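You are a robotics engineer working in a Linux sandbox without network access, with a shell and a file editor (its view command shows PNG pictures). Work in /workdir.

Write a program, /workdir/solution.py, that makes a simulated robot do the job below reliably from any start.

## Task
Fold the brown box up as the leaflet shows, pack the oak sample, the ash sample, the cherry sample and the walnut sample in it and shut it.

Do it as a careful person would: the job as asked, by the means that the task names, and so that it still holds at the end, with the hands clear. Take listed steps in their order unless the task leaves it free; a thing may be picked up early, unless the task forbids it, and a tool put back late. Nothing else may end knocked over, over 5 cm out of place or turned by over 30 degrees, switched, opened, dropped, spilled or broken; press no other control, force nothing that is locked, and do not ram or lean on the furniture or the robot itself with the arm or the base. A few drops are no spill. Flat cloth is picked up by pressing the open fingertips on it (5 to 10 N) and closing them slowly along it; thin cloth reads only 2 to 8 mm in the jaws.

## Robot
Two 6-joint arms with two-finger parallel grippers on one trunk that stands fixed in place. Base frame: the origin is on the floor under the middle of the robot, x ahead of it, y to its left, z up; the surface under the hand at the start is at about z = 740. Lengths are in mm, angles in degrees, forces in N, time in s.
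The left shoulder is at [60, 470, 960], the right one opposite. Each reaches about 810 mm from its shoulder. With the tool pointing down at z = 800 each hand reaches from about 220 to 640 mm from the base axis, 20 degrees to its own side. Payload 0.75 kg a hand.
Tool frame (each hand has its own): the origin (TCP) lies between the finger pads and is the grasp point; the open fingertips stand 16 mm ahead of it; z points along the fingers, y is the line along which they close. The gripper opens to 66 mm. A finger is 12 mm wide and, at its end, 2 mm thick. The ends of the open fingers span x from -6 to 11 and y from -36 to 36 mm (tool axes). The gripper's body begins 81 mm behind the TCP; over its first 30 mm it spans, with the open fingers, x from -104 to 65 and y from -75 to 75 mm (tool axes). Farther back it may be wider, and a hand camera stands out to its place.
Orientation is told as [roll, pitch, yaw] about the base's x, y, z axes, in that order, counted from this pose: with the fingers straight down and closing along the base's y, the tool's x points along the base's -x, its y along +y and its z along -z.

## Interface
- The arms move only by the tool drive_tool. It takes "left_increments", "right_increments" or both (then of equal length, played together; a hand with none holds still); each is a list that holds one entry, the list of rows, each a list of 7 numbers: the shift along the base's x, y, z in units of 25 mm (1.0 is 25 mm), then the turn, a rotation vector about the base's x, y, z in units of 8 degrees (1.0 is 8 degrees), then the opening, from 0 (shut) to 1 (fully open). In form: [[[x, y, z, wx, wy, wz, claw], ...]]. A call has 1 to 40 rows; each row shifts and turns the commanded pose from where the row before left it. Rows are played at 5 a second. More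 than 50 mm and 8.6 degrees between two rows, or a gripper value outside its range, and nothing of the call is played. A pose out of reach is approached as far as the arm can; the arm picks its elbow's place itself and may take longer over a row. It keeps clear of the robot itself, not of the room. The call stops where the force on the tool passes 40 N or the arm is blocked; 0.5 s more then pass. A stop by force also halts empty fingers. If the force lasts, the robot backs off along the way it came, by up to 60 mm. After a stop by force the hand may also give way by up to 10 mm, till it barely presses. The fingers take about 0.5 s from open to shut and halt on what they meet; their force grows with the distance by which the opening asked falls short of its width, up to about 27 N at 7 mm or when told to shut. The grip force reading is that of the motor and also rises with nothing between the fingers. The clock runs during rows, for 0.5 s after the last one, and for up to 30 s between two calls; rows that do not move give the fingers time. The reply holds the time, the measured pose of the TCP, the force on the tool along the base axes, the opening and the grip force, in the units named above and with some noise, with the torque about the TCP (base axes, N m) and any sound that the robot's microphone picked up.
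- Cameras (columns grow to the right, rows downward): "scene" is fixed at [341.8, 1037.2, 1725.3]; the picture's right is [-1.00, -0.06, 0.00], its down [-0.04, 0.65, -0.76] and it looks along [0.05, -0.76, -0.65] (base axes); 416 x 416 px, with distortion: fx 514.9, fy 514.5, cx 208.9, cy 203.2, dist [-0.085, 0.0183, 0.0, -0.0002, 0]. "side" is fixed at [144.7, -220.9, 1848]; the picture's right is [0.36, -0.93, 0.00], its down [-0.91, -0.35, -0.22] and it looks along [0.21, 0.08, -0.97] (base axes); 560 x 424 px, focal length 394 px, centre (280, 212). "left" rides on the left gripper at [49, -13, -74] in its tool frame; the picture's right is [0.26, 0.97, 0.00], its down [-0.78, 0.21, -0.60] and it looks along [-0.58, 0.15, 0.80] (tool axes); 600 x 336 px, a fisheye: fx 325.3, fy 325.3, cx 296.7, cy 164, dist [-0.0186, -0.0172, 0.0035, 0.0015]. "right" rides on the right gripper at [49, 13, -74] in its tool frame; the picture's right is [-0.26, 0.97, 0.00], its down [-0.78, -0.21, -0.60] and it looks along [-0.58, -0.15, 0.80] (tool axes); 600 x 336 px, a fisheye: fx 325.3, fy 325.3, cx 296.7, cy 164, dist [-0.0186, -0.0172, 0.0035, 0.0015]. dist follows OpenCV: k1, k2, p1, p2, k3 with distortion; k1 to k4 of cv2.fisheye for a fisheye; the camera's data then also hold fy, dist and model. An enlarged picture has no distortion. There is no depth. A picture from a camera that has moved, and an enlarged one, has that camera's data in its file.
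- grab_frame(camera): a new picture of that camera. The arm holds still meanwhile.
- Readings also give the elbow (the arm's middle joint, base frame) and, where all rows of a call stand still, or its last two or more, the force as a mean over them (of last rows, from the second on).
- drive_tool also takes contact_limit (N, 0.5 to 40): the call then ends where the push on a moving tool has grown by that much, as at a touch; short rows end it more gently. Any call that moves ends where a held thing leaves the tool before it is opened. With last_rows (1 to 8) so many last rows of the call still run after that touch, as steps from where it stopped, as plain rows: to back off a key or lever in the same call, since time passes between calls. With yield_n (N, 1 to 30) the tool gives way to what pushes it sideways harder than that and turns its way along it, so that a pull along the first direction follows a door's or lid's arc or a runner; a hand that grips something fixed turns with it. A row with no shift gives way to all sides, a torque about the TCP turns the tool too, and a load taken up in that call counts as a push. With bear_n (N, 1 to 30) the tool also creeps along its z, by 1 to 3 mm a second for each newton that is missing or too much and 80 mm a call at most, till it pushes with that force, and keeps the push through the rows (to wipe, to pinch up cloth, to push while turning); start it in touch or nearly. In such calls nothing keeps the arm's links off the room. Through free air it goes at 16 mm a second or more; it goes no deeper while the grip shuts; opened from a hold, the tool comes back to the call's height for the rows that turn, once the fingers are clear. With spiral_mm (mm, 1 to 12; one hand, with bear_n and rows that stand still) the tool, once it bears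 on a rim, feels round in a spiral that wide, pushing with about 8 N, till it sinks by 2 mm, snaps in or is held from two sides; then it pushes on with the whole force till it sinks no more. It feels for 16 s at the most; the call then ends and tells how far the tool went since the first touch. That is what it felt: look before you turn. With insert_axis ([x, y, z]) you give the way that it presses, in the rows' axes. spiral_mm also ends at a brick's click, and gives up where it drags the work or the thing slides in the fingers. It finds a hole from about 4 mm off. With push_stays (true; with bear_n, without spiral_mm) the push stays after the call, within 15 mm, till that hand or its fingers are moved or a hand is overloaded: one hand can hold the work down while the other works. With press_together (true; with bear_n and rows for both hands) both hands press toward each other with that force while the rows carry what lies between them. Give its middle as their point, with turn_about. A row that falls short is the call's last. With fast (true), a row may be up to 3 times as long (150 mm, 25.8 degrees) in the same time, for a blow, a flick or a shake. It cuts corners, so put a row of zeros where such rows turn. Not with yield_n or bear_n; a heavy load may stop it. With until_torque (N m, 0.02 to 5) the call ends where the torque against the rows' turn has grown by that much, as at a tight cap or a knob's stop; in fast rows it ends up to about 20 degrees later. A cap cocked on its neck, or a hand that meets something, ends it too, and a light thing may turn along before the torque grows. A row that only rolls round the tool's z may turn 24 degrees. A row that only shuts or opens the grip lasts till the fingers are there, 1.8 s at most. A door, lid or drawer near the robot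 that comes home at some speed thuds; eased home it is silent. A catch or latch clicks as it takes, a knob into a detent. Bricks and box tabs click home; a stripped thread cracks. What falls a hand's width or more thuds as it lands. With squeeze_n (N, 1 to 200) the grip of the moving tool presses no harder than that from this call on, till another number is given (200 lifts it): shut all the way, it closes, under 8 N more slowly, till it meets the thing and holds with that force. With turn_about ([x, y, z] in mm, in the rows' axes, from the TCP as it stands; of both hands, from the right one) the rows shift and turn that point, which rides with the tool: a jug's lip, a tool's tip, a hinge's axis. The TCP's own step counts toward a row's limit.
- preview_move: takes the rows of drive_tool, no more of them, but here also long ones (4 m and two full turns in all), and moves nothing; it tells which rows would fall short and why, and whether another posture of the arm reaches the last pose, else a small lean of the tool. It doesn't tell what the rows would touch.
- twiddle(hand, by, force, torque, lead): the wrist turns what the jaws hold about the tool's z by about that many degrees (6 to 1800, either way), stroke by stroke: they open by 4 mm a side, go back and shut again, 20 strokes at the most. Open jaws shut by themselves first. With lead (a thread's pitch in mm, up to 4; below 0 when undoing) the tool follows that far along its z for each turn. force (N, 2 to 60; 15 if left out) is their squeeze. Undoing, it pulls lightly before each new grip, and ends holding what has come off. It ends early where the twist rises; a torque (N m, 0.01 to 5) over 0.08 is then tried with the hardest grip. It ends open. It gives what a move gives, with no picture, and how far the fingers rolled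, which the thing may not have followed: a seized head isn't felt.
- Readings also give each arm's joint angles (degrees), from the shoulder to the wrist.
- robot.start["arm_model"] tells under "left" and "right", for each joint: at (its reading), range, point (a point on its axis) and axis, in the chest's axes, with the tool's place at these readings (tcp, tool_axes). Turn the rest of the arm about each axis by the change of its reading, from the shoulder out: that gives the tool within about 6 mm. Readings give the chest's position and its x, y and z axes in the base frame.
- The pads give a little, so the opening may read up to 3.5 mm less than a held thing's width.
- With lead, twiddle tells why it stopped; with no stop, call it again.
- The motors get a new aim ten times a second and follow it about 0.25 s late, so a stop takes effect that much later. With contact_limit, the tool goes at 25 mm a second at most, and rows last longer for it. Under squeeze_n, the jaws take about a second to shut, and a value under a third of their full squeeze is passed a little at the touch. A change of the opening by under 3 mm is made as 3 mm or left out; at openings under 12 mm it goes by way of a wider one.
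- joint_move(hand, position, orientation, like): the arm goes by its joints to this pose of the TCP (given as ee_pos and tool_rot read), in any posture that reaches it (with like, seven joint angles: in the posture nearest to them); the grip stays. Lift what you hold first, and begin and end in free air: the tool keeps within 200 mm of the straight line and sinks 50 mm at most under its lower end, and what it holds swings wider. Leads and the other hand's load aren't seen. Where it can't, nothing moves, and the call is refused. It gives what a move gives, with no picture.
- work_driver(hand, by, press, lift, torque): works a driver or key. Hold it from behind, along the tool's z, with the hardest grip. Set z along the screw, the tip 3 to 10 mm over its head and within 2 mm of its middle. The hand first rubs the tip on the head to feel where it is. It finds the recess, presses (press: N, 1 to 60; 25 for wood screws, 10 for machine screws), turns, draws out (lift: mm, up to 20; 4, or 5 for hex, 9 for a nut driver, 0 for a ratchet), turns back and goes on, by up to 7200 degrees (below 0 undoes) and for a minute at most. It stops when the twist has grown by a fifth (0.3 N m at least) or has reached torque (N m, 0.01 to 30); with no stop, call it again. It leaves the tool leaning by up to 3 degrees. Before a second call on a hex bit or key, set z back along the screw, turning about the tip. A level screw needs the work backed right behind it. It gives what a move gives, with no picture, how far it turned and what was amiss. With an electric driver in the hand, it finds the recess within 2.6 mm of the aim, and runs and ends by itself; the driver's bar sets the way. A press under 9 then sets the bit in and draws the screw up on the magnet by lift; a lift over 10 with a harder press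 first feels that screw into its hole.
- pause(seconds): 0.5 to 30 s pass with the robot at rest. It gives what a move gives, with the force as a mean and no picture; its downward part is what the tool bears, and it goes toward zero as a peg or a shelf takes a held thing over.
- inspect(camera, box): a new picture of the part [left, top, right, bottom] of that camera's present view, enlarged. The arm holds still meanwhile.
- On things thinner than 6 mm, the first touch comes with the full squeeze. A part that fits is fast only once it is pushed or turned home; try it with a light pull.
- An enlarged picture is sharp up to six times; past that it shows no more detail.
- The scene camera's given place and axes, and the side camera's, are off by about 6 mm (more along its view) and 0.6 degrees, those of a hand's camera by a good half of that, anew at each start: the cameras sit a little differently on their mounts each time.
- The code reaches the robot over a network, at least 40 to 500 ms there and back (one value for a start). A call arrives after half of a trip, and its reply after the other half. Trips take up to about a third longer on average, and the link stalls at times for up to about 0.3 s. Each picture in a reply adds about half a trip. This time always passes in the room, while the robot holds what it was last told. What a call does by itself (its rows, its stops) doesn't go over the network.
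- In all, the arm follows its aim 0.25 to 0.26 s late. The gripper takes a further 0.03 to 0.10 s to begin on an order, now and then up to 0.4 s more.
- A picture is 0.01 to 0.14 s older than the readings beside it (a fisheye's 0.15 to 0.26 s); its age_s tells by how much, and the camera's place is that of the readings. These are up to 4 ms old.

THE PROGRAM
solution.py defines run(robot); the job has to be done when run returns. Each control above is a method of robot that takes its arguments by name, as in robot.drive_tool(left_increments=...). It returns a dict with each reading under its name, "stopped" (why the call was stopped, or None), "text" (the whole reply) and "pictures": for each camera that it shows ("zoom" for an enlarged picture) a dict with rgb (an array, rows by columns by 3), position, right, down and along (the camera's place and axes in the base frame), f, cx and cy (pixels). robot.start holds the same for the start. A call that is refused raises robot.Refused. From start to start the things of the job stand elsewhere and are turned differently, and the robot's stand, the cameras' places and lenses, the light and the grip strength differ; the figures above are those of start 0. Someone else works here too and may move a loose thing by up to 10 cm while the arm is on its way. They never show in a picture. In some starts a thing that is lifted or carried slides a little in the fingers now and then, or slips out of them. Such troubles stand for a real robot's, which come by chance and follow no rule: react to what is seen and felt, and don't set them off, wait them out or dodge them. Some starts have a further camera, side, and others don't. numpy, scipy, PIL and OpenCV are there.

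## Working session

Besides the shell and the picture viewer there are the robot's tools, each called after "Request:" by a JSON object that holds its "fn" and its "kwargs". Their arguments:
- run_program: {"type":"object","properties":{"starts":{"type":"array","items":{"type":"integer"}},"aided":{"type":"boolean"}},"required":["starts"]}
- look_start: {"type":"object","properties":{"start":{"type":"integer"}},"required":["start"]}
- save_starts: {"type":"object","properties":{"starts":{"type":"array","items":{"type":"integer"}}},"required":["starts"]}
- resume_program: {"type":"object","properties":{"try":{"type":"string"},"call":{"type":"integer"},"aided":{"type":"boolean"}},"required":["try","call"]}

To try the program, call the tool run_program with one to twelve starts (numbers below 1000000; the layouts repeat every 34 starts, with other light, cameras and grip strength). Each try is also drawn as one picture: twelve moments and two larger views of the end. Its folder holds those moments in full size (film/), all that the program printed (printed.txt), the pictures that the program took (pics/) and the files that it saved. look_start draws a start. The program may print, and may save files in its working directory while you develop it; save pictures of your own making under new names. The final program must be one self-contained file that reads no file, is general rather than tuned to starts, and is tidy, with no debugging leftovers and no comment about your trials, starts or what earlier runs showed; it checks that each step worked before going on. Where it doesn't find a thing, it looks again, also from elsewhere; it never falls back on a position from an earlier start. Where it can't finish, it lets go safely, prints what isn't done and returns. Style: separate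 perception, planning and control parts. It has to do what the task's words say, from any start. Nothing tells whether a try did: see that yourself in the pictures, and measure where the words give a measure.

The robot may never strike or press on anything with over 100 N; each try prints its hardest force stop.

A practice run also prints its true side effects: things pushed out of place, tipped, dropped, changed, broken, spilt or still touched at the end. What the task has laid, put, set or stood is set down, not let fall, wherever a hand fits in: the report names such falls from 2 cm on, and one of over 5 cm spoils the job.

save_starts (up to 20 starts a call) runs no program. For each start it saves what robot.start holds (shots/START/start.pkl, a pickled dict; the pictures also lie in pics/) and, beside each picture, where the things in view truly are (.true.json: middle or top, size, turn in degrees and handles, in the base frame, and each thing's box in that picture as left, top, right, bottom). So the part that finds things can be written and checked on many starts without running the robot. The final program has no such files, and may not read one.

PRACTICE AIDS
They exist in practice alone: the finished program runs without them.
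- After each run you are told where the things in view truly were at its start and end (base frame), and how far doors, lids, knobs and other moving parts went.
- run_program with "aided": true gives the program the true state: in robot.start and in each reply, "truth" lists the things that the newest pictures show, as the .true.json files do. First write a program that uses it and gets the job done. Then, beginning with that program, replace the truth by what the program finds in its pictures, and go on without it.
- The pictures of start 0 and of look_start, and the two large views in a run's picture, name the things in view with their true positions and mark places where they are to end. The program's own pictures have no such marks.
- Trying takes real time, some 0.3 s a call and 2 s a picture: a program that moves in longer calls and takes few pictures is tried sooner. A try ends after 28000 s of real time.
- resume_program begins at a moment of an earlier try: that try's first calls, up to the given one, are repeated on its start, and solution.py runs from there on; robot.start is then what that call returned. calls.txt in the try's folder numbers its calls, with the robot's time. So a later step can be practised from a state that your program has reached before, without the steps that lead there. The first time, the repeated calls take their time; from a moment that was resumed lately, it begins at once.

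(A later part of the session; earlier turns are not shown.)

```bash
cd /workdir && wc -l src/*.py && cat src/60_job.py
```

```text
   14 src/00_head.py
  187 src/10_geometry.py
  294 src/20_vision.py
  107 src/30_samples.py
  399 src/40_planning.py
  196 src/50_control.py
  658 src/60_job.py
 1855 total


# ======================================================================================
# The job
# ======================================================================================

class Scout:
    """Moves the cameras about and keeps track of the box and the samples."""

    def __init__(self, rig):
        self.rig, self.survey = rig, rig.survey
        self.cameras = [name for name in ("scene", "side") if name in rig.robot.start["pictures"]]
        self.samples, self.chart, self.fixed = {}, None, None
        self.overviews = 0

    def arm_at(self, point):
        return self.rig.arms["left" if point[1] > 0 else "right"]

    def look_at(self, points, distance, **turns):
        """Each hand takes a picture of the point on its side."""
        goals = {}
        for point in points:
            arm = self.arm_at(point)
            height = clearance(self.survey.box, self.survey.angles, point, point, 30) - 30
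            goals[arm] = viewing(point, facing(arm.hand, point, **turns), distance + height)
        self.rig.travel(goals)
        return [self.rig.look(arm.hand) for arm in goals]

    def overview(self):
        """Pictures of both ends of the table, from other places each time, and from the fixed cameras."""
        views, aside = [], (0, 60, -60)[self.overviews % 3]
        self.overviews += 1
        for x, y, lean in ((540, 330 + aside, 0), (400, 480 - aside / 2, -15)):
            views += self.look_at([vec(x, y, TABLE_Z), vec(x, -y, TABLE_Z)], 330, lean=lean)
        return views + [self.rig.look(name) for name in self.cameras]

    def ends(self):
        """Points near the two ends of the box, one for each hand to look at."""
        ends = sorted(self.survey.box @ [(0, 220, 0), (0, -110, 0)], key=lambda point: -point[1])
        return [np.clip(ends[0], (340, 150, 0), (400, 300, 1e3)), np.clip(ends[1], (340, -300, 0), (400, -150, 1e3))]

    def explore(self):
        """Finds the blank and the samples, and learns from the blank how far the arms' readings are off."""
        self.survey.forget()
        views = [self.rig.look(name) for name in (*self.cameras, *self.rig.arms)]
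        self.survey.unsettle(25, 5, find_blank(views))
        misfits = sum(not self.survey.absorb(view) for view in views)
        for distance, lean, tilt, spin in ((300, -15, 0, 0), (260, 0, -20, -75), (260, 0, 20, 75), (280, -25, -25, 0)):
            for view in self.look_at(self.ends(), distance, lean=lean, tilt=tilt, spin=spin):
                misfits += self.survey.missing(view) > ASKEW or not self.survey.absorb(view)
                views.append(view)
        if misfits > 2:
            raise Trouble("the pictures of the blank do not agree")
        chart = Chart(views + self.overview(), self.survey)
        blocks = chart.blocks()
        if len(blocks) < 4:
            raise Trouble("not all samples are to be seen")
        self.chart, self.samples = chart, chart.named(blocks[:4])
        movable = chart.covered(work_zone(self.survey.box, self.survey.box)[:-1] + self.outlines())
        bare = cv2.morphologyEx(np.uint8(chart.bare), cv2.MORPH_CLOSE, np.ones((5, 5))) > 0
        self.fixed = ~bare & (chart.room(movable) > 20)

    def outlines(self, but=None):
        return [pose @ SAMPLE_CORNERS for name, pose in self.samples.items() if name != but]

    def sight(self, views):
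        """The box's rough pose: the one last known, unless these pictures show the table in its place."""
        if max(self.survey.missing(view) for view in views) < ASKEW:
            return self.survey.box
        return self.survey.seek(views + [self.rig.look("scene")])

    def see_box(self, arm):
        """Measures the box's place anew, from where the hand is. Gives the picture."""
        view = self.rig.look(arm.hand)
        if distance(self.sight([view]), self.survey.box) > 25:
            raise Trouble("the box has moved")
        self.survey.unsettle(3, 1)
        self.survey.absorb(view)
        return view

    def find_box(self):
        """Measures the box's place with both hands, also where it has moved far."""
        for lean in (-10, -22):
            views = self.look_at(self.ends(), 280, lean=lean)
            self.survey.unsettle(10, 3, self.sight(views))
            if sum(self.survey.absorb(view) for view in views):
                return
        raise Trouble("the box is not to be seen")

    def search(self):
        """Looks all over the table for the samples that are not packed yet."""
        blocks = Chart(self.overview(), self.survey).blocks(0.55)
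        gaps = [[np.linalg.norm(block.p - pose.p) for block in blocks] for pose in self.samples.values()]
        names = list(self.samples)
        for i, j in zip(*linear_sum_assignment(np.square(gaps))):
            self.samples[names[i]] = blocks[j]

    def see_sample(self, name):
        """Hovers over a sample and measures its pose. Gives the arm that did."""
        for _ in range(4):
            guess = self.samples[name]
            arm = self.arm_at(guess.p)
            self.rig.travel({arm: sample_view(arm.hand, guess)})
            view = self.rig.look(arm.hand)
            others = [pose for other, pose in self.samples.items() if other != name]
            blocks = [block for block in Chart([view], self.survey).blocks(0.5)
                      if all(np.linalg.norm(block.p - other.p) > 35 for other in others)]
            block = min(blocks, key=lambda block: np.linalg.norm(block.p - guess.p), default=None)
            pose = block and np.linalg.norm(block.p - guess.p) < 160 and fit_sample(view, self.survey.camera(view), block)
            if not pose:
                self.search()
                continue
            self.samples[name] = pose
            if np.linalg.norm(pose.p - guess.p) < 25 and abs(wrap(2 * (pose.yaw - guess.yaw))) < 50:
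                return arm
        raise Trouble(f"the {name} sample is not to be seen")


class Packer:
    """Handles the samples."""

    def __init__(self, rig, scout):
        self.rig, self.scout, self.survey = rig, scout, rig.survey
        self.slots = [vec(x, y, CARD) for x in (31, -31) for y in (46, -32)]

    def slide(self, arm, name):
        """Slides a sample to where the hand can take it."""
        rig, scout, box = self.rig, self.scout, self.survey.box
        blocked = scout.fixed | scout.chart.covered(scout.outlines(name) + work_zone(box, box)[:-1])
        aims = slide_into_reach(scout.chart, arm.hand, scout.samples[name], blocked)
        rig.travel({arm: aims[0].copy(push=(0, 0, 0), shift=15 * Z)}, 60)
        rig.move(arm, aims[0].copy(push=aims[0].push * Z))
        rig.play({arm: aims}, rest=2)
        rig.lift(arm, 40)
        scout.samples[name] = scout.samples[name].shifted(aims[-1].tool.p - aims[0].tool.p)

    def reach_for(self, name):
        """Hovers over a sample, having slid it into reach if need be. Gives the arm and its grip."""
        for _ in range(4):
            arm = self.scout.see_sample(name)
            aim = gripping_aim(arm.hand, self.scout.samples[name])
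            if aim:
                return arm, aim
            self.slide(arm, name)
        raise Trouble(f"the {name} sample does not come into reach")

    def take(self, name):
        """Grips a sample. Gives the arm."""
        rig = self.rig
        for _ in range(4):
            arm, aim = self.reach_for(name)
            rig.travel({arm: aim.copy(shift=80 * Z)}, 80)
            rig.move(arm, aim.copy(shift=24 * Z), speed=1.5)
            rig.settle(arm)
            rig.move(arm, aim)
            if arm.astray < 8:
                rig.grip(arm, 0, squeeze_n=200)
                if arm.loaded:
                    return arm
                rig.grip(arm, OPENING)
            rig.lift(arm, 40)
        raise Trouble(f"the {name} sample cannot be gripped")

    def set_down(self, arm, aim):
        rig = self.rig
        rig.settle(arm, carrying=True)
        rig.move(arm, aim.copy(opening=0, shift=4 * Z), aim.copy(opening=0, push=-5 * Z), speed=0.7, carrying=True)
        if arm.astray > 12:
            raise Trouble("something is in the sample's way")
        if not arm.loaded:
            raise Slipped("a sample slipped from the fingers")
        rig.grip(arm, 56)
        rig.lift(arm, 55)

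    def put(self, arm, name, place):
        """Sets the held sample down on the table."""
        aim = gripping_aim(arm.hand, place, 0)
        self.rig.travel({arm: aim.copy(shift=30 * Z)}, 38, carrying=True)
        self.set_down(arm, aim)
        self.scout.samples[name] = place

    def shift(self, name, carry):
        """Takes a sample and has it carried somewhere. If that fails, the sample goes back to where it was."""
        for _ in range(4):
            arm = self.take(name)
            try:
                self.rig.move(arm, arm.aim.copy(shift=30 * Z), carrying=True, rest=0)
                return carry(arm, name)
            except Slipped:
                self.scout.samples[name] = on_table(*arm.tool.p[:2], Pose(R=arm.tool.R).yaw)
                self.rig.grip(arm, OPENING)
            except Trouble:
                if arm.loaded:
                    self.put(arm, name, self.scout.samples[name])
                raise
        raise Trouble(f"the {name} sample keeps slipping")

    def make_room(self):
        """Brings all samples within reach and out of the blank's way."""
        scout, chart, box = self.scout, self.scout.chart, self.survey.box
        zone = chart.covered(work_zone(box, working_place(box)))

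        def park(arm, name):
            taken = scout.fixed | zone | chart.covered(scout.outlines(name))
            self.put(arm, name, parking_place(chart, arm.hand, scout.samples[name], taken))

        for name in scout.samples:
            if not gripping_aim(scout.arm_at(scout.samples[name].p).hand, scout.samples[name]):
                self.reach_for(name)
            if chart.room(zone)[chart.covered([scout.samples[name] @ SAMPLE_CORNERS])].min() < 28:
                self.shift(name, park)

    def stow(self, arm, name):
        """Carries the held sample into the box and sets it down on the free place nearest to that arm's end."""
        rig, box = self.rig, self.survey.box
        end = np.sign((box.inverse() @ SHOULDER[arm.hand])[1])
        slot = max(self.slots, key=lambda slot: end * slot[1])
        aim = fingertip(slot + 8 * Z, leaning(upright(end * Y), end * Y, GRIP_LEAN), 0).placed(box)
        height = clearance(box, self.survey.angles, arm.tool.p, box @ slot, 85)
        entry = [aim.copy(shift=box.R @ vec(0, 170, height - 11))] if end > 0 else []
        entry.append(aim.copy(shift=70 * Z))
        rig.travel({arm: entry[0]}, 80, carrying=True)
        rig.look(arm.hand)
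        rig.move(arm, *entry[1:], aim.copy(shift=28 * Z), carrying=True)
        rig.look(arm.hand)
        self.set_down(arm, aim)
        self.slots = [other for other in self.slots if other is not slot]
        del self.scout.samples[name]
        rig.move(arm, *[aim.copy(opening=OPENING) for aim in reversed(entry)], speed=1.5)
        rig.look(arm.hand)
        rig.travel({arm: standing_by(arm.hand)})

    def pack(self, name):
        if name in self.scout.samples:
            self.shift(name, self.stow)


class Folder:
    """Folds the box. The fore hand works at its front, the aft hand at its lid; one holds while the other folds."""

    def __init__(self, rig, scout):
        self.rig, self.scout, self.survey = rig, scout, rig.survey
        self.angles, self.laid_out = self.survey.angles, False

    @property
    def aft(self):
        return self.scout.arm_at(self.survey.box.R[:, 1])

    @property
    def fore(self):
        return self.scout.arm_at(-self.survey.box.R[:, 1])

    def move(self, arm, *aims, **options):
        """Like the rig's, with the aims in the box's frame."""
        self.rig.move(arm, *[aim.placed(self.survey.box) for aim in aims], **options)

    def travel(self, arm, aim):
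        self.rig.travel({arm: aim.placed(self.survey.box)})

    def withdraw(self, arm, *by):
        free = arm.aim.copy(push=(0, 0, 0))
        self.rig.move(arm, free, free.copy(shift=self.survey.box.R @ by), speed=1.5, rest=0)

    def hold(self, arm, spot, toward, lean, press):
        """Presses the box down on the table, unless the hand does so already."""
        aim = pressing(spot, toward, lean, 0, press)
        if arm.pushing and distance(arm.aim.tool, aim.placed(self.survey.box).tool) < 20:
            return
        self.rig.travel({other: standing_by(other.hand) for other in self.rig.arms.values() if other.pushing and other is not arm})
        self.travel(arm, pressing(spot, toward, lean, 22))
        self.move(arm, pressing(spot, toward, lean, 3))
        self.rig.settle(arm)
        self.move(arm, aim)

    def hold_floor(self):
        self.hold(self.aft, vec(0, 72, 0), Y, 42, 20)

    def hold_roll(self):
        self.hold(self.fore, vec(0, -88, WALL), -Y, 45, 15)

    def confirm(self, name, seen, least):
        """A crease has to keep at least this angle once it is let go."""
        if seen < least:
            self.angles[name] = seen
            raise Trouble(f"the {name} stays at only {seen} degrees")

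    def drag(self, frames):
        """Drags the box through these frames with a fingertip of each hand."""
        rig = self.rig
        ways = {self.fore: dragging_aims(self.fore.hand, frames, (-30,) if self.angles else (-80, -50)),
                self.aft: dragging_aims(self.aft.hand, frames, (270, 230, 200))}
        rig.travel({arm: aims[0].copy(push=(0, 0, 0), shift=12 * Z) for arm, aims in ways.items()})
        rig.play({arm: straight(arm.aim, [aims[0].copy(push=aims[0].push * Z)]) for arm, aims in ways.items()})
        rig.play(ways, rest=2)
        rig.play({arm: straight(arm.aim, [arm.aim.copy(push=(0, 0, 0), shift=up * Z) for up in (0, 15)]) for arm in ways})

    def tow(self, frames):
        """Takes the box through these frames by its locked front."""
        rig, arm, grip = self.rig, self.fore, pinching_aim(30, 0, 0)
        self.travel(arm, grip.copy(opening=40, shift=45 * Z))
        self.move(arm, grip.copy(opening=40), grip, squeeze_n=200)
        rig.play({arm: [grip.placed(frame) for frame in frames]}, rest=2)
        rig.grip(arm, 40)
        rig.lift(arm, 45)

    def lay_out(self, slack=0):
        """Brings the box to the working place, aiming beyond that as far as it has been seen to lag."""
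        last, gain = None, 1.0
        for tries in range(slack, slack + 8):
            self.scout.find_box()
            box = self.survey.box
            place = working_place(box)
            if np.linalg.norm(box.p - place.p) < 8 + tries and abs(wrap(box.yaw - place.yaw)) < 2.5 + tries / 4:
                self.laid_out = True
                return
< truncated lines 325-378 >
...) / (top - back))
                         for angle in np.linspace(top, back, 8)], speed=1.3)
        self.rig.lift(arm, 55)

    def fold_up(self, arm, fold, nip, top, dwell, stays):
        """Folds a panel so that it stays at about an angle; twice, if it springs back too far."""
        for _ in range(2):
            if self.angles.get(fold.name, 0) < 25:
                self.nip(arm, fold, nip)
            else:
                self.travel(arm, fold.foot(6).copy(shift=70 * Z))
            self.angles[fold.name] = stays
            self.sweep(arm, fold, top, dwell)
            self.withdraw(arm, *(15 * Z - 65 * fold.outward))
            self.angles[fold.name] = seen = self.survey.crease_angle(self.scout.see_box(arm), fold.name)
            if seen >= stays - 5:
                return
        self.confirm(fold.name, seen, stays - 12)

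    def fold_ear(self, arm, name, side, end, top):
        self.travel(arm, ear_aim(side, end, -55).copy(shift=55 * Z))
        self.scout.see_box(arm)
        self.move(arm, *[ear_aim(side, end, angle) for angle in np.linspace(-55, top, 14)], speed=0.8, rest=20)
        self.move(arm, *[ear_aim(side, end, angle, 0) for angle in np.linspace(top, 50, 6)],
                  ear_aim(side, end, 50, 0).copy(shift=50 * Z), speed=1.2)
        self.angles[name] = 0.59 * top
        self.confirm(name, self.survey.ear_angle(self.rig.look(arm.hand), name), 62)

    def raise_side(self, side):
        self.hold_floor()
        self.fold_up(self.fore, side_fold(side, -55), 27, 146, 5, 86)
        self.angles.update({end + TAG[side]: -12 for end in ("front ear", "back ear")})

    def fold_front_ear(self, side):
        self.hold_floor()
        self.fold_ear(self.fore, "front ear" + TAG[side], side, -1, 143 if side > 0 else 136)

    def right_sides(self):
        """Folding the ears has made the sides lean out again."""
        arm = self.fore
        self.hold_floor()
        for fold in (side_fold(-1, -20), side_fold(1, -20)):
            self.travel(arm, fold.behind(66, effort=0).copy(shift=30 * Z))
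            self.move(arm, fold.behind(66, effort=0), fold.behind(80, effort=0), fold.behind(93, effort=0.5), speed=0.7, rest=3)
            self.move(arm, fold.behind(70, effort=0), fold.behind(70, effort=0).copy(shift=35 * Z))
            self.confirm(fold.name, self.survey.crease_angle(self.rig.look(arm.hand), fold.name), 72)

    def curl_front(self):
        """Lifts the inner wall and bends the top's outer crease well over, while the front wall stays low."""
        rig, arm = self.rig, self.fore
        self.hold_floor()
        scoop = [fingertip(vec(0, y, z), at_front(35), OPENING, -Y, push)
                 for y, z, push in ((-204, 6, 0 * Z), (-204, 0, -3 * Z), (-191, 0, 3 * (Y - Z)))]
        if self.angles.get("top", 0) < 20:
            self.nip(arm, Fold("inner wall", vec(0, -148.5, 0), -Y, 48.1, 170, at_front(0), 12), 29, firm=8)
        else:
            self.travel(arm, scoop[0].copy(shift=70 * Z))
        self.move(arm, *scoop, speed=0.6)
        self.move(arm, scooping_aim(5, 9, 8, 1), scooping_aim(20, 12, 10, 1.5), scooping_aim(36, 13, 10, 1.5), speed=0.6)
        self.move(arm, scooping_aim(22, 8, 6), scooping_aim(12, 4, 4), scooping_aim(10, 4, 4, gap=22))
        rig.lift(arm, 45)
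        behind = leading_aim(14, 5, 5, 20, gap=12)
        self.move(arm, behind.copy(shift=45 * Z), behind, squeeze_n=200)
        rig.settle(arm)
        self.move(arm, leading_aim(14, 5, 5, 20, (1, 0)), leading_aim(25, 10, 9, 20, (2.5, 0)),
                  leading_aim(33, 18, 15, 20, (3, -1.5)), leading_aim(36, 30, 20, 30, (2.5, -1.5)), speed=0.5)
        self.move(arm, leading_aim(39, 44, 21, 40, (2, -1.5)), leading_aim(43, 56, 21, 50, (1.5, -2)), speed=0.5)
        self.move(arm, curling_aim(30, 58, 26, 4), curling_aim(18, 70, 26, 4), speed=0.5)
        self.move(arm, curling_aim(17, 88, 24, 4), speed=0.4)
        self.move(arm, curling_aim(15, 100, 22, 4), speed=0.4, rest=5)
        self.move(arm, curling_aim(15, 75, 16, 1), curling_aim(15, 58, 12, 0, gap=8), speed=0.6)
        rig.lift(arm, 75)
        self.angles.update(front=13, top=60, inner=12)
        self.confirm("top", self.survey.crease_angle(rig.look(arm.hand), "top"), 45)

    def pinch_roll(self):
        """Squeezes the inner wall against the front wall, rocking the hand so that the tabs find their slots."""
        rig, arm = self.rig, self.fore
        for _ in range(3):
            self.move(arm, pinching_aim(11, 24, -7), speed=0.7, rest=0, squeeze_n=200)
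            self.move(arm, pinching_aim(11, 0, -7), rest=2)
            self.move(arm, pinching_aim(12, 0, 9), speed=0.5, rest=2)
            if arm.width < 11:
                break
        self.move(arm, pinching_aim(12, 0, 8, 15), pinching_aim(11, 0, -7, 19), speed=0.5, rest=4)
        self.move(arm, pinching_aim(11, 0, -7), pinching_aim(11, 18, -7), speed=0.7)
        rig.grip(arm, 35)
        rig.lift(arm, 60)

    def roll_front(self):
        """Raises the front wall and rolls the inner wall over the ears, into the box."""
        rig, arm, low = self.rig, self.fore, self.angles["front"]
        self.hold_floor()
        first = raising_aim(low, 0, gap=14)
        self.travel(arm, first.copy(shift=vec(0, -25, 80)))
        self.move(arm, first.copy(shift=vec(0, -12, 18)), first.copy(shift=3 * Z))
        rig.settle(arm)
        for angles in ((13, 22, 32, 42), (52, 62), (70, 78), (86,)):
            self.move(arm, *[raising_aim(max(angle, low)) for angle in angles], speed=0.5)
        for way in ((56, 14, 0, 9, 43), (60, 15, 1), (75, 20, 5), (72, 36, 7), (70, 50, 7), (70, 65, 6), (72, 80, 4), (74, 95, 3)):
            self.move(arm, folding_aim(*way), speed=0.5)
        rig.clicks = 0
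        self.pinch_roll()
        self.travel(arm, viewing(vec(0, -110, 30), at_front(0), 210))
        self.angles.update(self.survey.fitting([rig.look(arm.hand)], FRONT_SHAPES)[0])
        self.confirm("front", self.angles["front"], 80)

    def lock_front(self):
        """Presses the roll down until both tabs have clicked into their slots."""
        rig, arm = self.rig, self.fore
        self.hold_floor()
        above = fingertip(vec(0, -86.5, 62), upright(-Y), OPENING)
        for _ in range(3):
            self.travel(arm, above)
            rig.settle(arm)
            for press in (8, 16, 24):
                self.move(arm, above.copy(shift=-9 * Z, push=-press * Z), rest=2)
            rig.lift(arm, 40)
            if rig.clicks >= 2:
                self.angles.update({name + tag: 89.5 for name in ("side", "front ear") for tag in "+-"})
                return
            self.travel(arm, pinching_aim(70, 30, -7))
            self.pinch_roll()
        raise Trouble("the tabs do not click into their slots")

    def crease_lid(self, fold, top, dwell, stays):
        """Folds a wing or the flap, while the lid still lies on the table."""
        self.hold(self.fore, vec(0, 150, 0), -Y, 45, 20)
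        self.fold_up(self.aft, fold, 24, top, dwell, stays)

    def fold_back_ear(self, side):
        self.hold_roll()
        self.fold_ear(self.aft, "back ear" + TAG[side], side, 1, 143)

    def swing(self, top, flip):
        """Gets two fingertips behind the raised lid and swings it up with the back wall."""
        start, bent = max(self.gape - 16, 6.5), self.angles.get("lid", 0)
        self.travel(self.aft, swinging_aim(start, flip, bent).copy(shift=45 * opening_out(min(start + 8, 90))))
        self.move(self.aft, *[swinging_aim(angle, flip, bent) for angle in np.linspace(start, max(start, 62), 8)], speed=1.2)
        self.move(self.aft, *[swinging_aim(angle, flip, bent) for angle in np.linspace(max(start, 62), top, 14)])

    @property
    def gape(self):
        """How far the lid has come up from the table and over the box."""
        return self.angles.get("back", 0) + self.angles.get("lid", 0)

    def see_lid(self):
        """Measures the lid's angle and the box's place, with both hands off it."""
        self.rig.travel({self.aft: standing_by(self.aft.hand)})
        self.travel(self.fore, viewing(vec(0, 0, 0), upright(-Y), 300))
        views = [self.rig.look(name) for name in (self.fore.hand, *self.scout.cameras)]
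        shapes = self.survey.fitting(views, LID_SHAPES)
        self.angles.update(shapes[len(shapes) // 2])
        self.scout.see_box(self.fore)

    def lift_lid(self):
        """Lifts the lid by its flap, far enough for it to stay off the table."""
        rig, arm = self.rig, self.aft
        self.travel(arm, lifting_aim(0, 40, 70))
        self.scout.see_box(arm)
        self.move(arm, lifting_aim(0, 40))
        rig.settle(arm)
        rig.grip(arm, 0, squeeze_n=200)
        self.move(arm, *[lifting_aim(angle, 0) for angle in np.linspace(0, 54, 8)], rest=15)
        self.move(arm, *[lifting_aim(angle, 0) for angle in np.linspace(54, 22, 5)], speed=1.3, rest=0)
        self.move(arm, lifting_aim(22, 50), lifting_aim(22, 50, 45))
        self.angles["back"] = 18
        self.confirm("back", self.survey.crease_angle(rig.look(arm.hand), "back", 40), 12)

    def raise_back(self):
        """Folds the back wall up against the ears, with the lid. Let go, they lean back half way."""
        rig, arm = self.rig, self.aft
        rig.travel({arm: lifting_aim(self.gape, 40, 70).placed(self.survey.box)})
        self.hold(self.fore, vec(0, -45, 0), -Y, 10, 14)
        if self.gape < 12:
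            self.lift_lid()
        self.swing(100, 1)
        rig.robot.pause(seconds=5)
        self.move(arm, *[swinging_aim(angle).copy(push=(0, 0, 0)) for angle in np.linspace(100, 25, 12)],
                  swinging_aim(25).copy(push=(0, 0, 0), shift=45 * opening_out(33)), speed=1.4)
        self.angles["back"] = 35
        self.withdraw(arm, 0, 70, 40)
        self.see_lid()
        self.confirm("back", self.angles["back"], 24)
        rig.travel({self.fore: standing_by(self.fore.hand)})

    def lower_lid(self):
        """Swings the lid over the box until its wings are inside, and keeps it there."""
        bent = self.angles["lid"]
        middle = float(np.clip(95 + bent, 134, 149))
        if self.gape < 140:
            self.hold_roll()
        self.swing(middle, -1)
        self.withdraw(self.fore, 0, -80, 60)
        self.move(self.aft, *[swinging_aim(angle, -1, bent) for angle in np.linspace(middle, 155, 5)], speed=0.7)
        self.angles.update(back=88, lid=67)
        if self.aft.astray > 9:
            raise Trouble("the lid's wings do not go in")

    def tuck_flap(self):
        """Takes the lid over, tucks its flap in behind the front wall and presses it home against a backstop."""
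        rig, aft, fore = self.rig, self.aft, self.fore
        self.travel(fore, tucking_aim(25, 50, gap=25).copy(shift=vec(0, -70, 20)))
        self.move(fore, tucking_aim(25, 50, gap=25), tucking_aim(25, 50, gap=8))
        rig.settle(fore)
        self.move(fore, tucking_aim(25, 50), tucking_aim(22, 56), speed=0.7)
        if fore.astray > 12:
            raise Trouble("the fingers miss the flap")
        self.withdraw(aft, 0, 60, 10)
        self.move(aft, backstop_aim(112, 75), backstop_aim(108, 8), backstop_aim(95, 6), speed=1.3)
        rig.settle(aft)
        self.move(aft, backstop_aim(95, 0, 3), backstop_aim(95, 0, 14), speed=0.7)
        box = self.survey.box
        self.survey.unsettle(0, 0, box.shifted(box.R @ Y * ((box.inverse() @ (aft.tool @ aft.aim.at))[1] - 94.5)))
        self.move(fore, tucking_aim(21, 66), tucking_aim(19.5, 78), tucking_aim(19, 90), speed=0.6)
        rig.look(fore.hand)
        fore.anchor()
        self.move(fore, tucking_aim(18, 103), speed=0.6)
        self.move(fore, tucking_aim(13, 101, 26), speed=0.5)
        self.move(fore, tucking_aim(8, 95, 17), speed=0.5)
        self.move(fore, tucking_aim(6, 45, 12), tucking_aim(0, 0, 9).copy(push=-4 * Z), speed=0.6, rest=25)
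        self.move(fore, tucking_aim(0, 0, 9, gap=5), tucking_aim(0, 0, 9, gap=70))
        self.move(aft, backstop_aim(95, 0), backstop_aim(110, 10), backstop_aim(130, 120), speed=1.5)

    def shut(self):
        self.see_lid()
        self.lower_lid()
        self.tuck_flap()
        self.see_lid()
        if self.gape < 172:
            raise Trouble("the lid does not stay shut")


class Job:
    """The steps in their order, and what is done when one of them fails."""

    def __init__(self, robot):
        self.rig = Rig(robot)
        self.scout = Scout(self.rig)
        self.folder, self.packer = Folder(self.rig, self.scout), Packer(self.rig, self.scout)

    def steps(self):
        folder, sides = self.folder, {"far": 1, "near": -1}
        return [("finding the box and the samples", self.scout.explore),
                ("making room", self.packer.make_room),
                ("laying the blank out", folder.lay_out),
                *[(f"raising the {word} side", partial(folder.raise_side, side)) for word, side in sides.items()],
                *[(f"folding the {word} front ear", partial(folder.fold_front_ear, side)) for word, side in sides.items()],
                ("righting the sides", folder.right_sides),
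                ("curling the inner wall", folder.curl_front),
                ("rolling the front wall over", folder.roll_front),
                ("locking its tabs", folder.lock_front),
                *[(f"folding the {word} wing", partial(folder.crease_lid, wing_fold(side), 172, 4, 99))
                  for word, side in sides.items()],
                ("folding the flap", partial(folder.crease_lid, flap_fold(), 108, 0, 56)),
                *[(f"folding the {word} back ear", partial(folder.fold_back_ear, side)) for word, side in sides.items()],
                ("raising the back wall", folder.raise_back),
                *[(f"packing the {name} sample", partial(self.packer.pack, name)) for name in ("oak", "ash", "cherry", "walnut")],
                ("shutting the box", folder.shut)]

    def recover(self):
        """Finds the box anew, and brings it back if it has left the working place."""
        self.rig.travel({arm: standing_by(hand) for hand, arm in self.rig.arms.items()})
        if self.folder.laid_out:
            self.folder.lay_out(slack=16)
        elif self.scout.chart:
            self.scout.find_box()

    def attempt(self, what, step):
        """Tries a step up to three times. Tells whether it came off."""
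        for again in (False, True, True):
            try:
                if again:
                    self.recover()
                step()
                return True
            except Trouble as trouble:
                print(f"While {what}: {trouble}.")
                self.rig.let_go()
        return False


def run(robot):
    job = Job(robot)
    steps = job.steps()
    for index, (what, step) in enumerate(steps):
        if not job.attempt(what, step):
            print("Not done: " + ", ".join(what for what, _ in steps[index:]) + ".")
            return
    print("The box is folded, packed and shut.")
```

```bash
cd /workdir && sed -n 322,382p src/60_job.py; cat src/50_control.py
```

```text
            self.survey.unsettle(10, 3, place)
        raise Trouble("the box does not come to its place")

    def nip(self, arm, fold, top, firm=None):
        """Gets a flat panel off the table: pinches it between its crease and its edge and rolls the hand.

        Beyond the firm angle the pinch is light, which makes the nearer of two close creases give.
        """
        rig, level = self.rig, -3.5

        def roll(start, end, inward, **options):
            self.move(arm, *[fold.nip(angle, max(arm.width + 2, fold.width), press=press, inward=inward).copy(opening=shut)
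                             for angle in np.linspace(start, end, 7)], rest=2, **options)

        self.travel(arm, fold.nip(level, fold.span, lift=40, out=7))
        for squeeze in (13, 16, 12, 18):
            self.scout.see_box(arm)
            self.move(arm, fold.nip(level, fold.span, lift=4, out=7))
            rig.settle(arm)
            self.move(arm, fold.nip(level, fold.span, out=7, press=6),
                      fold.nip(level, fold.span, out=-1, press=6, inward=6), speed=0.6)
            press, shut = np.clip(41 - np.linalg.norm(arm.force), 14, 22), fold.width - 10
            self.move(arm, fold.nip(level, fold.span, press=press, inward=8), rest=0)
            rig.grip(arm, shut, rest=0, squeeze_n=squeeze)
            roll(level, firm or top, 8, speed=0.3)
            if firm:
                roll(firm, top, 4.5, speed=0.9, squeeze_n=7)
            held = arm.width > fold.width - 4
            self.move(arm, fold.nip(top, OPENING, press=6), fold.nip(top / 2, OPENING, press=6),
                      fold.nip(0, OPENING, press=3), fold.nip(0, OPENING, lift=2), rest=0)
            if held:
                return
            self.move(arm, fold.nip(0, OPENING, lift=40, out=7))
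        raise Trouble(f"the {fold.name} does not come off the table")

    def sweep(self, arm, fold, top, dwell):
        """Gets a fingertip under a nipped panel and folds it well over, so that it keeps part of the angle."""
        self.move(arm, fold.foot(6), fold.foot(6, 5), fold.foot(-2, 5, 6), speed=0.6)
        self.move(arm, *[fold.behind(angle) for angle in np.linspace(12, top - 18, 16)])
        arm.anchor()
        last = fold.behind(top).placed(self.survey.box)
        for shorts in ((18, 15, 12, 9, 6), (4,), (2,), (0,)):
            self.move(arm, *[fold.behind(top - short) for short in shorts], speed=0.5)
            if (arm.tool.p - last.tool.p) @ unit(last.push) > 2.5:
                break
        self.rig.play({arm: [arm.aim]}, rest=5 * dwell)
        back = 0.6 * top - 12
        self.move(arm, *[fold.behind(angle, effort=max(0, angle - back - 15) / (top - back))
                         for angle in np.linspace(top, back, 8)], speed=1.3)
        self.rig.lift(arm, 55)

    def fold_up(self, arm, fold, nip, top, dwell, stays):
        """Folds a panel so that it stays at about an angle; twice, if it springs back too far."""
        for _ in range(2):
            if self.angles.get(fold.name, 0) < 25:
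                self.nip(arm, fold, nip)
            else:
                self.travel(arm, fold.foot(6).copy(shift=70 * Z))
            self.angles[fold.name] = stays
            self.sweep(arm, fold, top, dwell)
            self.withdraw(arm, *(15 * Z - 65 * fold.outward))


# ======================================================================================
# Control
# ======================================================================================

class Trouble(Exception):
    """A step did not come off."""


class Slipped(Trouble):
    """What a hand carried has left it."""


class Arm:
    """One arm. Turns true tool poses into orders that allow for its sag, friction and softness."""

    FRICTION = vec(0.2, 0.64, 0.34, 0.07, 0.0, 0.15)
    GIVE = np.degrees(1 / vec(46, 200, 190, 100, 90, 10.4))
    TRAIL = vec(0.25, 0.0, 0.0, 0.05, 0.45, 0.2)

    def __init__(self, hand, survey, reading):
        self.hand, self.survey = hand, survey
        self.note(reading)
        self.opening = min(OPENING, self.width)
        self.heading = np.zeros(6)
        self.goal = self.joints
        self.order = self.joints + self.sag(self.joints)
        self.aim = Aim(self.tool, self.opening)

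    def note(self, reading):
        R = Rotation.from_euler("xyz", reading[self.hand + "_tool_rot"], degrees=True).as_matrix() @ TOOL_DOWN
        listed = np.delete(np.array(reading[self.hand + "_joint angles"], float), 2)
        exact = arm_joints(self.hand, Pose(reading[self.hand + "_ee_pos"], R))
        self.joints = exact if exact is not None and np.abs(exact - listed).max() < 1 else listed
        self.width = reading[self.hand + "_gripper_width"]
        self.force = np.array(reading[self.hand + "_contact_force"], float)

    @property
    def tool(self):
        return arm_chain(self.hand, self.joints + self.survey.offsets(self.hand))[0]

    @property
    def astray(self):
        """How far the tool is from its aim."""
        return distance(self.tool, self.aim.tool)

    @property
    def pushing(self):
        return self.aim.push.any()

    @property
    def loaded(self):
        """Whether the jaws are shut on something as wide as a sample."""
        return self.opening == 0 and abs(self.width + 1.5 - SAMPLE[1]) < 5

    def sag(self, q):
        tool, _, points = arm_chain(self.hand, q)
        elbow, wrist, hand = (np.linalg.norm((p - points[0])[:2]) for p in (points[2], points[3], tool @ (-110 * Z)))
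        return vec(0, -(0.9 * elbow + 0.9 * wrist + 1.9 * hand) / 1000, -0.2, 0, 0, 0)

    def bend(self, q, aim):
        """How far beyond the goal the joints have to be told to go, to push as wanted."""
        tool, axes, points = arm_chain(self.hand, q)
        return self.GIVE * (np.cross(axes, (tool @ aim.at - points) / 1000) @ aim.push)

    def solve(self, tool):
        q = arm_joints(self.hand, tool)
        if q is None:
            raise Trouble(f"the {self.hand} hand cannot reach {np.round(tool.p)}")
        return q - self.survey.offsets(self.hand)

    def rows(self, aims):
        """Rows for drive_tool that pass through these aims, one row each."""
        rows = []
        for aim in aims:
            goal = self.solve(aim.tool)
            step = goal - self.goal
            self.heading = np.clip(self.heading + step / 0.15, -1, 1)
            order = goal + self.sag(goal) + self.FRICTION * self.heading + self.bend(goal, aim)
            rows.append(self.row(order + self.TRAIL * step * (aim is not aims[-1]), aim.opening))
            self.goal, self.aim = goal, aim
        return rows

    def row(self, order, opening):
        before, after = arm_chain(self.hand, self.order)[0], arm_chain(self.hand, order)[0]
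        shift, spin = after.p - before.p, turn_between(before.R, after.R)
        share = min(1.0, 49.5 / max(np.linalg.norm(shift), 1e-9), 8.5 / max(np.linalg.norm(spin), 1e-9))
        if share < 1:
            order = arm_joints(self.hand, nudged(before, share * np.r_[shift, spin]))
        self.order, self.opening = order, opening
        return [float(v) for v in (*(share * shift / 25), *(share * spin / 8), np.clip(opening / OPENING, 0, 1))]

    def anchor(self, trust=1.0):
        """At rest, the joints show where the standing order truly lies, given that the push is as planned."""
        shown = self.joints + self.sag(self.joints) + self.FRICTION * self.heading + self.bend(self.joints, self.aim)
        self.order = self.order + trust * (shown - self.order)
        self.goal = self.joints

    def halted(self):
        """After a stop, the arm is told to stay where it stands, and pushes no more."""
        self.heading, self.aim = np.zeros(6), Aim(self.tool, self.opening)
        self.anchor()


class Rig:
    """Both arms and the cameras."""

    def __init__(self, robot):
        self.robot, self.survey = robot, Survey()
        self.arms = {hand: Arm(hand, self.survey, robot.start) for hand in SHOULDER}
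        self.reply, self.clicks = robot.start, 0

    def play(self, ways, rest=1, carrying=False, **options):
        """Plays a list of aims for each arm that is to move, together."""
        count = max((len(aims) + rest for aims in ways.values()), default=0)
        ways = {arm: aims + [aims[-1].copy() for _ in range(count - len(aims))] for arm, aims in ways.items()}
        done = 0
        while done < count:
            standing = {arm: arm.aim for arm in self.arms.values() if arm not in ways}
            self.drive({arm: arm.rows(aims[done:done + 40]) for arm, aims in ways.items()}, **options)
            stop = self.reply["stopped"]
            if not stop:
                if "out of reach" in self.reply["text"] and max(arm.astray for arm in ways) > 30:
                    for arm in ways:
                        arm.halted()
                    raise Trouble("a pose is out of reach")
                done += 40
                continue
            for arm in self.arms.values():
                arm.halted()
            pressing_on = {arm: arm.rows([aim, aim.copy()]) for arm, aim in standing.items() if aim.push.any()}
            if pressing_on:
                self.drive(pressing_on)
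            if "left the tool" not in stop:
                raise Trouble(stop)
            if carrying:
                raise Slipped("a sample slipped from the fingers")
            row = re.search(r"row (\d+)", stop)
            done += max(1, int(row.group(1)) - 1) if row else 40

    def drive(self, rows, **options):
        try:
            self.reply = self.robot.drive_tool(**{arm.hand + "_increments": [r] for arm, r in rows.items()}, **options)
        except self.robot.Refused as refusal:
            for arm in rows:
                arm.halted()
            raise Trouble(f"a move was refused ({refusal})") from refusal
        self.clicks += sum(line.count("click") for line in self.reply["text"].splitlines() if "heard" in line)
        for arm in self.arms.values():
            arm.note(self.reply)

    def move(self, arm, *aims, speed=1.0, **options):
        self.play({arm: straight(arm.aim, aims, speed)}, **options)

    def settle(self, arm, **options):
        """Takes out what is left of the error, in free air."""
        for _ in range(3):
            if arm.astray < 2:
                return
            arm.anchor(0.75)
            self.play({arm: [arm.aim]}, **options)

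    def travel(self, goals, least=95.0, **options):
        """Takes hands through free air to these aims, over the box and at least so high over the table."""
        ways = {}
        for arm, aim in goals.items():
            if arm.pushing:
                self.lift(arm, 30)
            height = clearance(self.survey.box, self.survey.angles, arm.tool.p, aim.tool.p, least)
            ways[arm] = detour(arm.hand, arm.aim, aim, height)
        self.play(ways, rest=2, **options)
        for arm in goals:
            arm.anchor()

    def lift(self, arm, by):
        """Stops pushing and goes straight up."""
        free = arm.aim.copy(push=(0, 0, 0))
        self.move(arm, free, free.copy(shift=by * Z), speed=1.5, rest=0)

    def grip(self, arm, opening, rest=2, **options):
        self.play({arm: [arm.aim.copy(opening=opening)]}, rest=rest, **options)

    def let_go(self):
        """Sets down what a hand still carries, and takes both hands up, off the work."""
        for arm in self.arms.values():
            if arm.loaded:
                with suppress(Trouble):
                    self.move(arm, arm.aim.copy(shift=(TABLE_Z + 22 - arm.tool.p[2]) * Z), contact_limit=10)
            with suppress(Trouble):
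                self.move(arm, arm.aim.copy(opening=max(arm.opening, min(arm.width + 14, OPENING)), push=(0, 0, 0)), squeeze_n=200)
                self.lift(arm, max(TABLE_Z + 110 - arm.tool.p[2], 10))

    def look(self, camera):
        picture = self.robot.grab_frame(camera=camera)["pictures"][camera]
        return View(picture, camera, self.arms[camera].joints if camera in self.arms else None)
```

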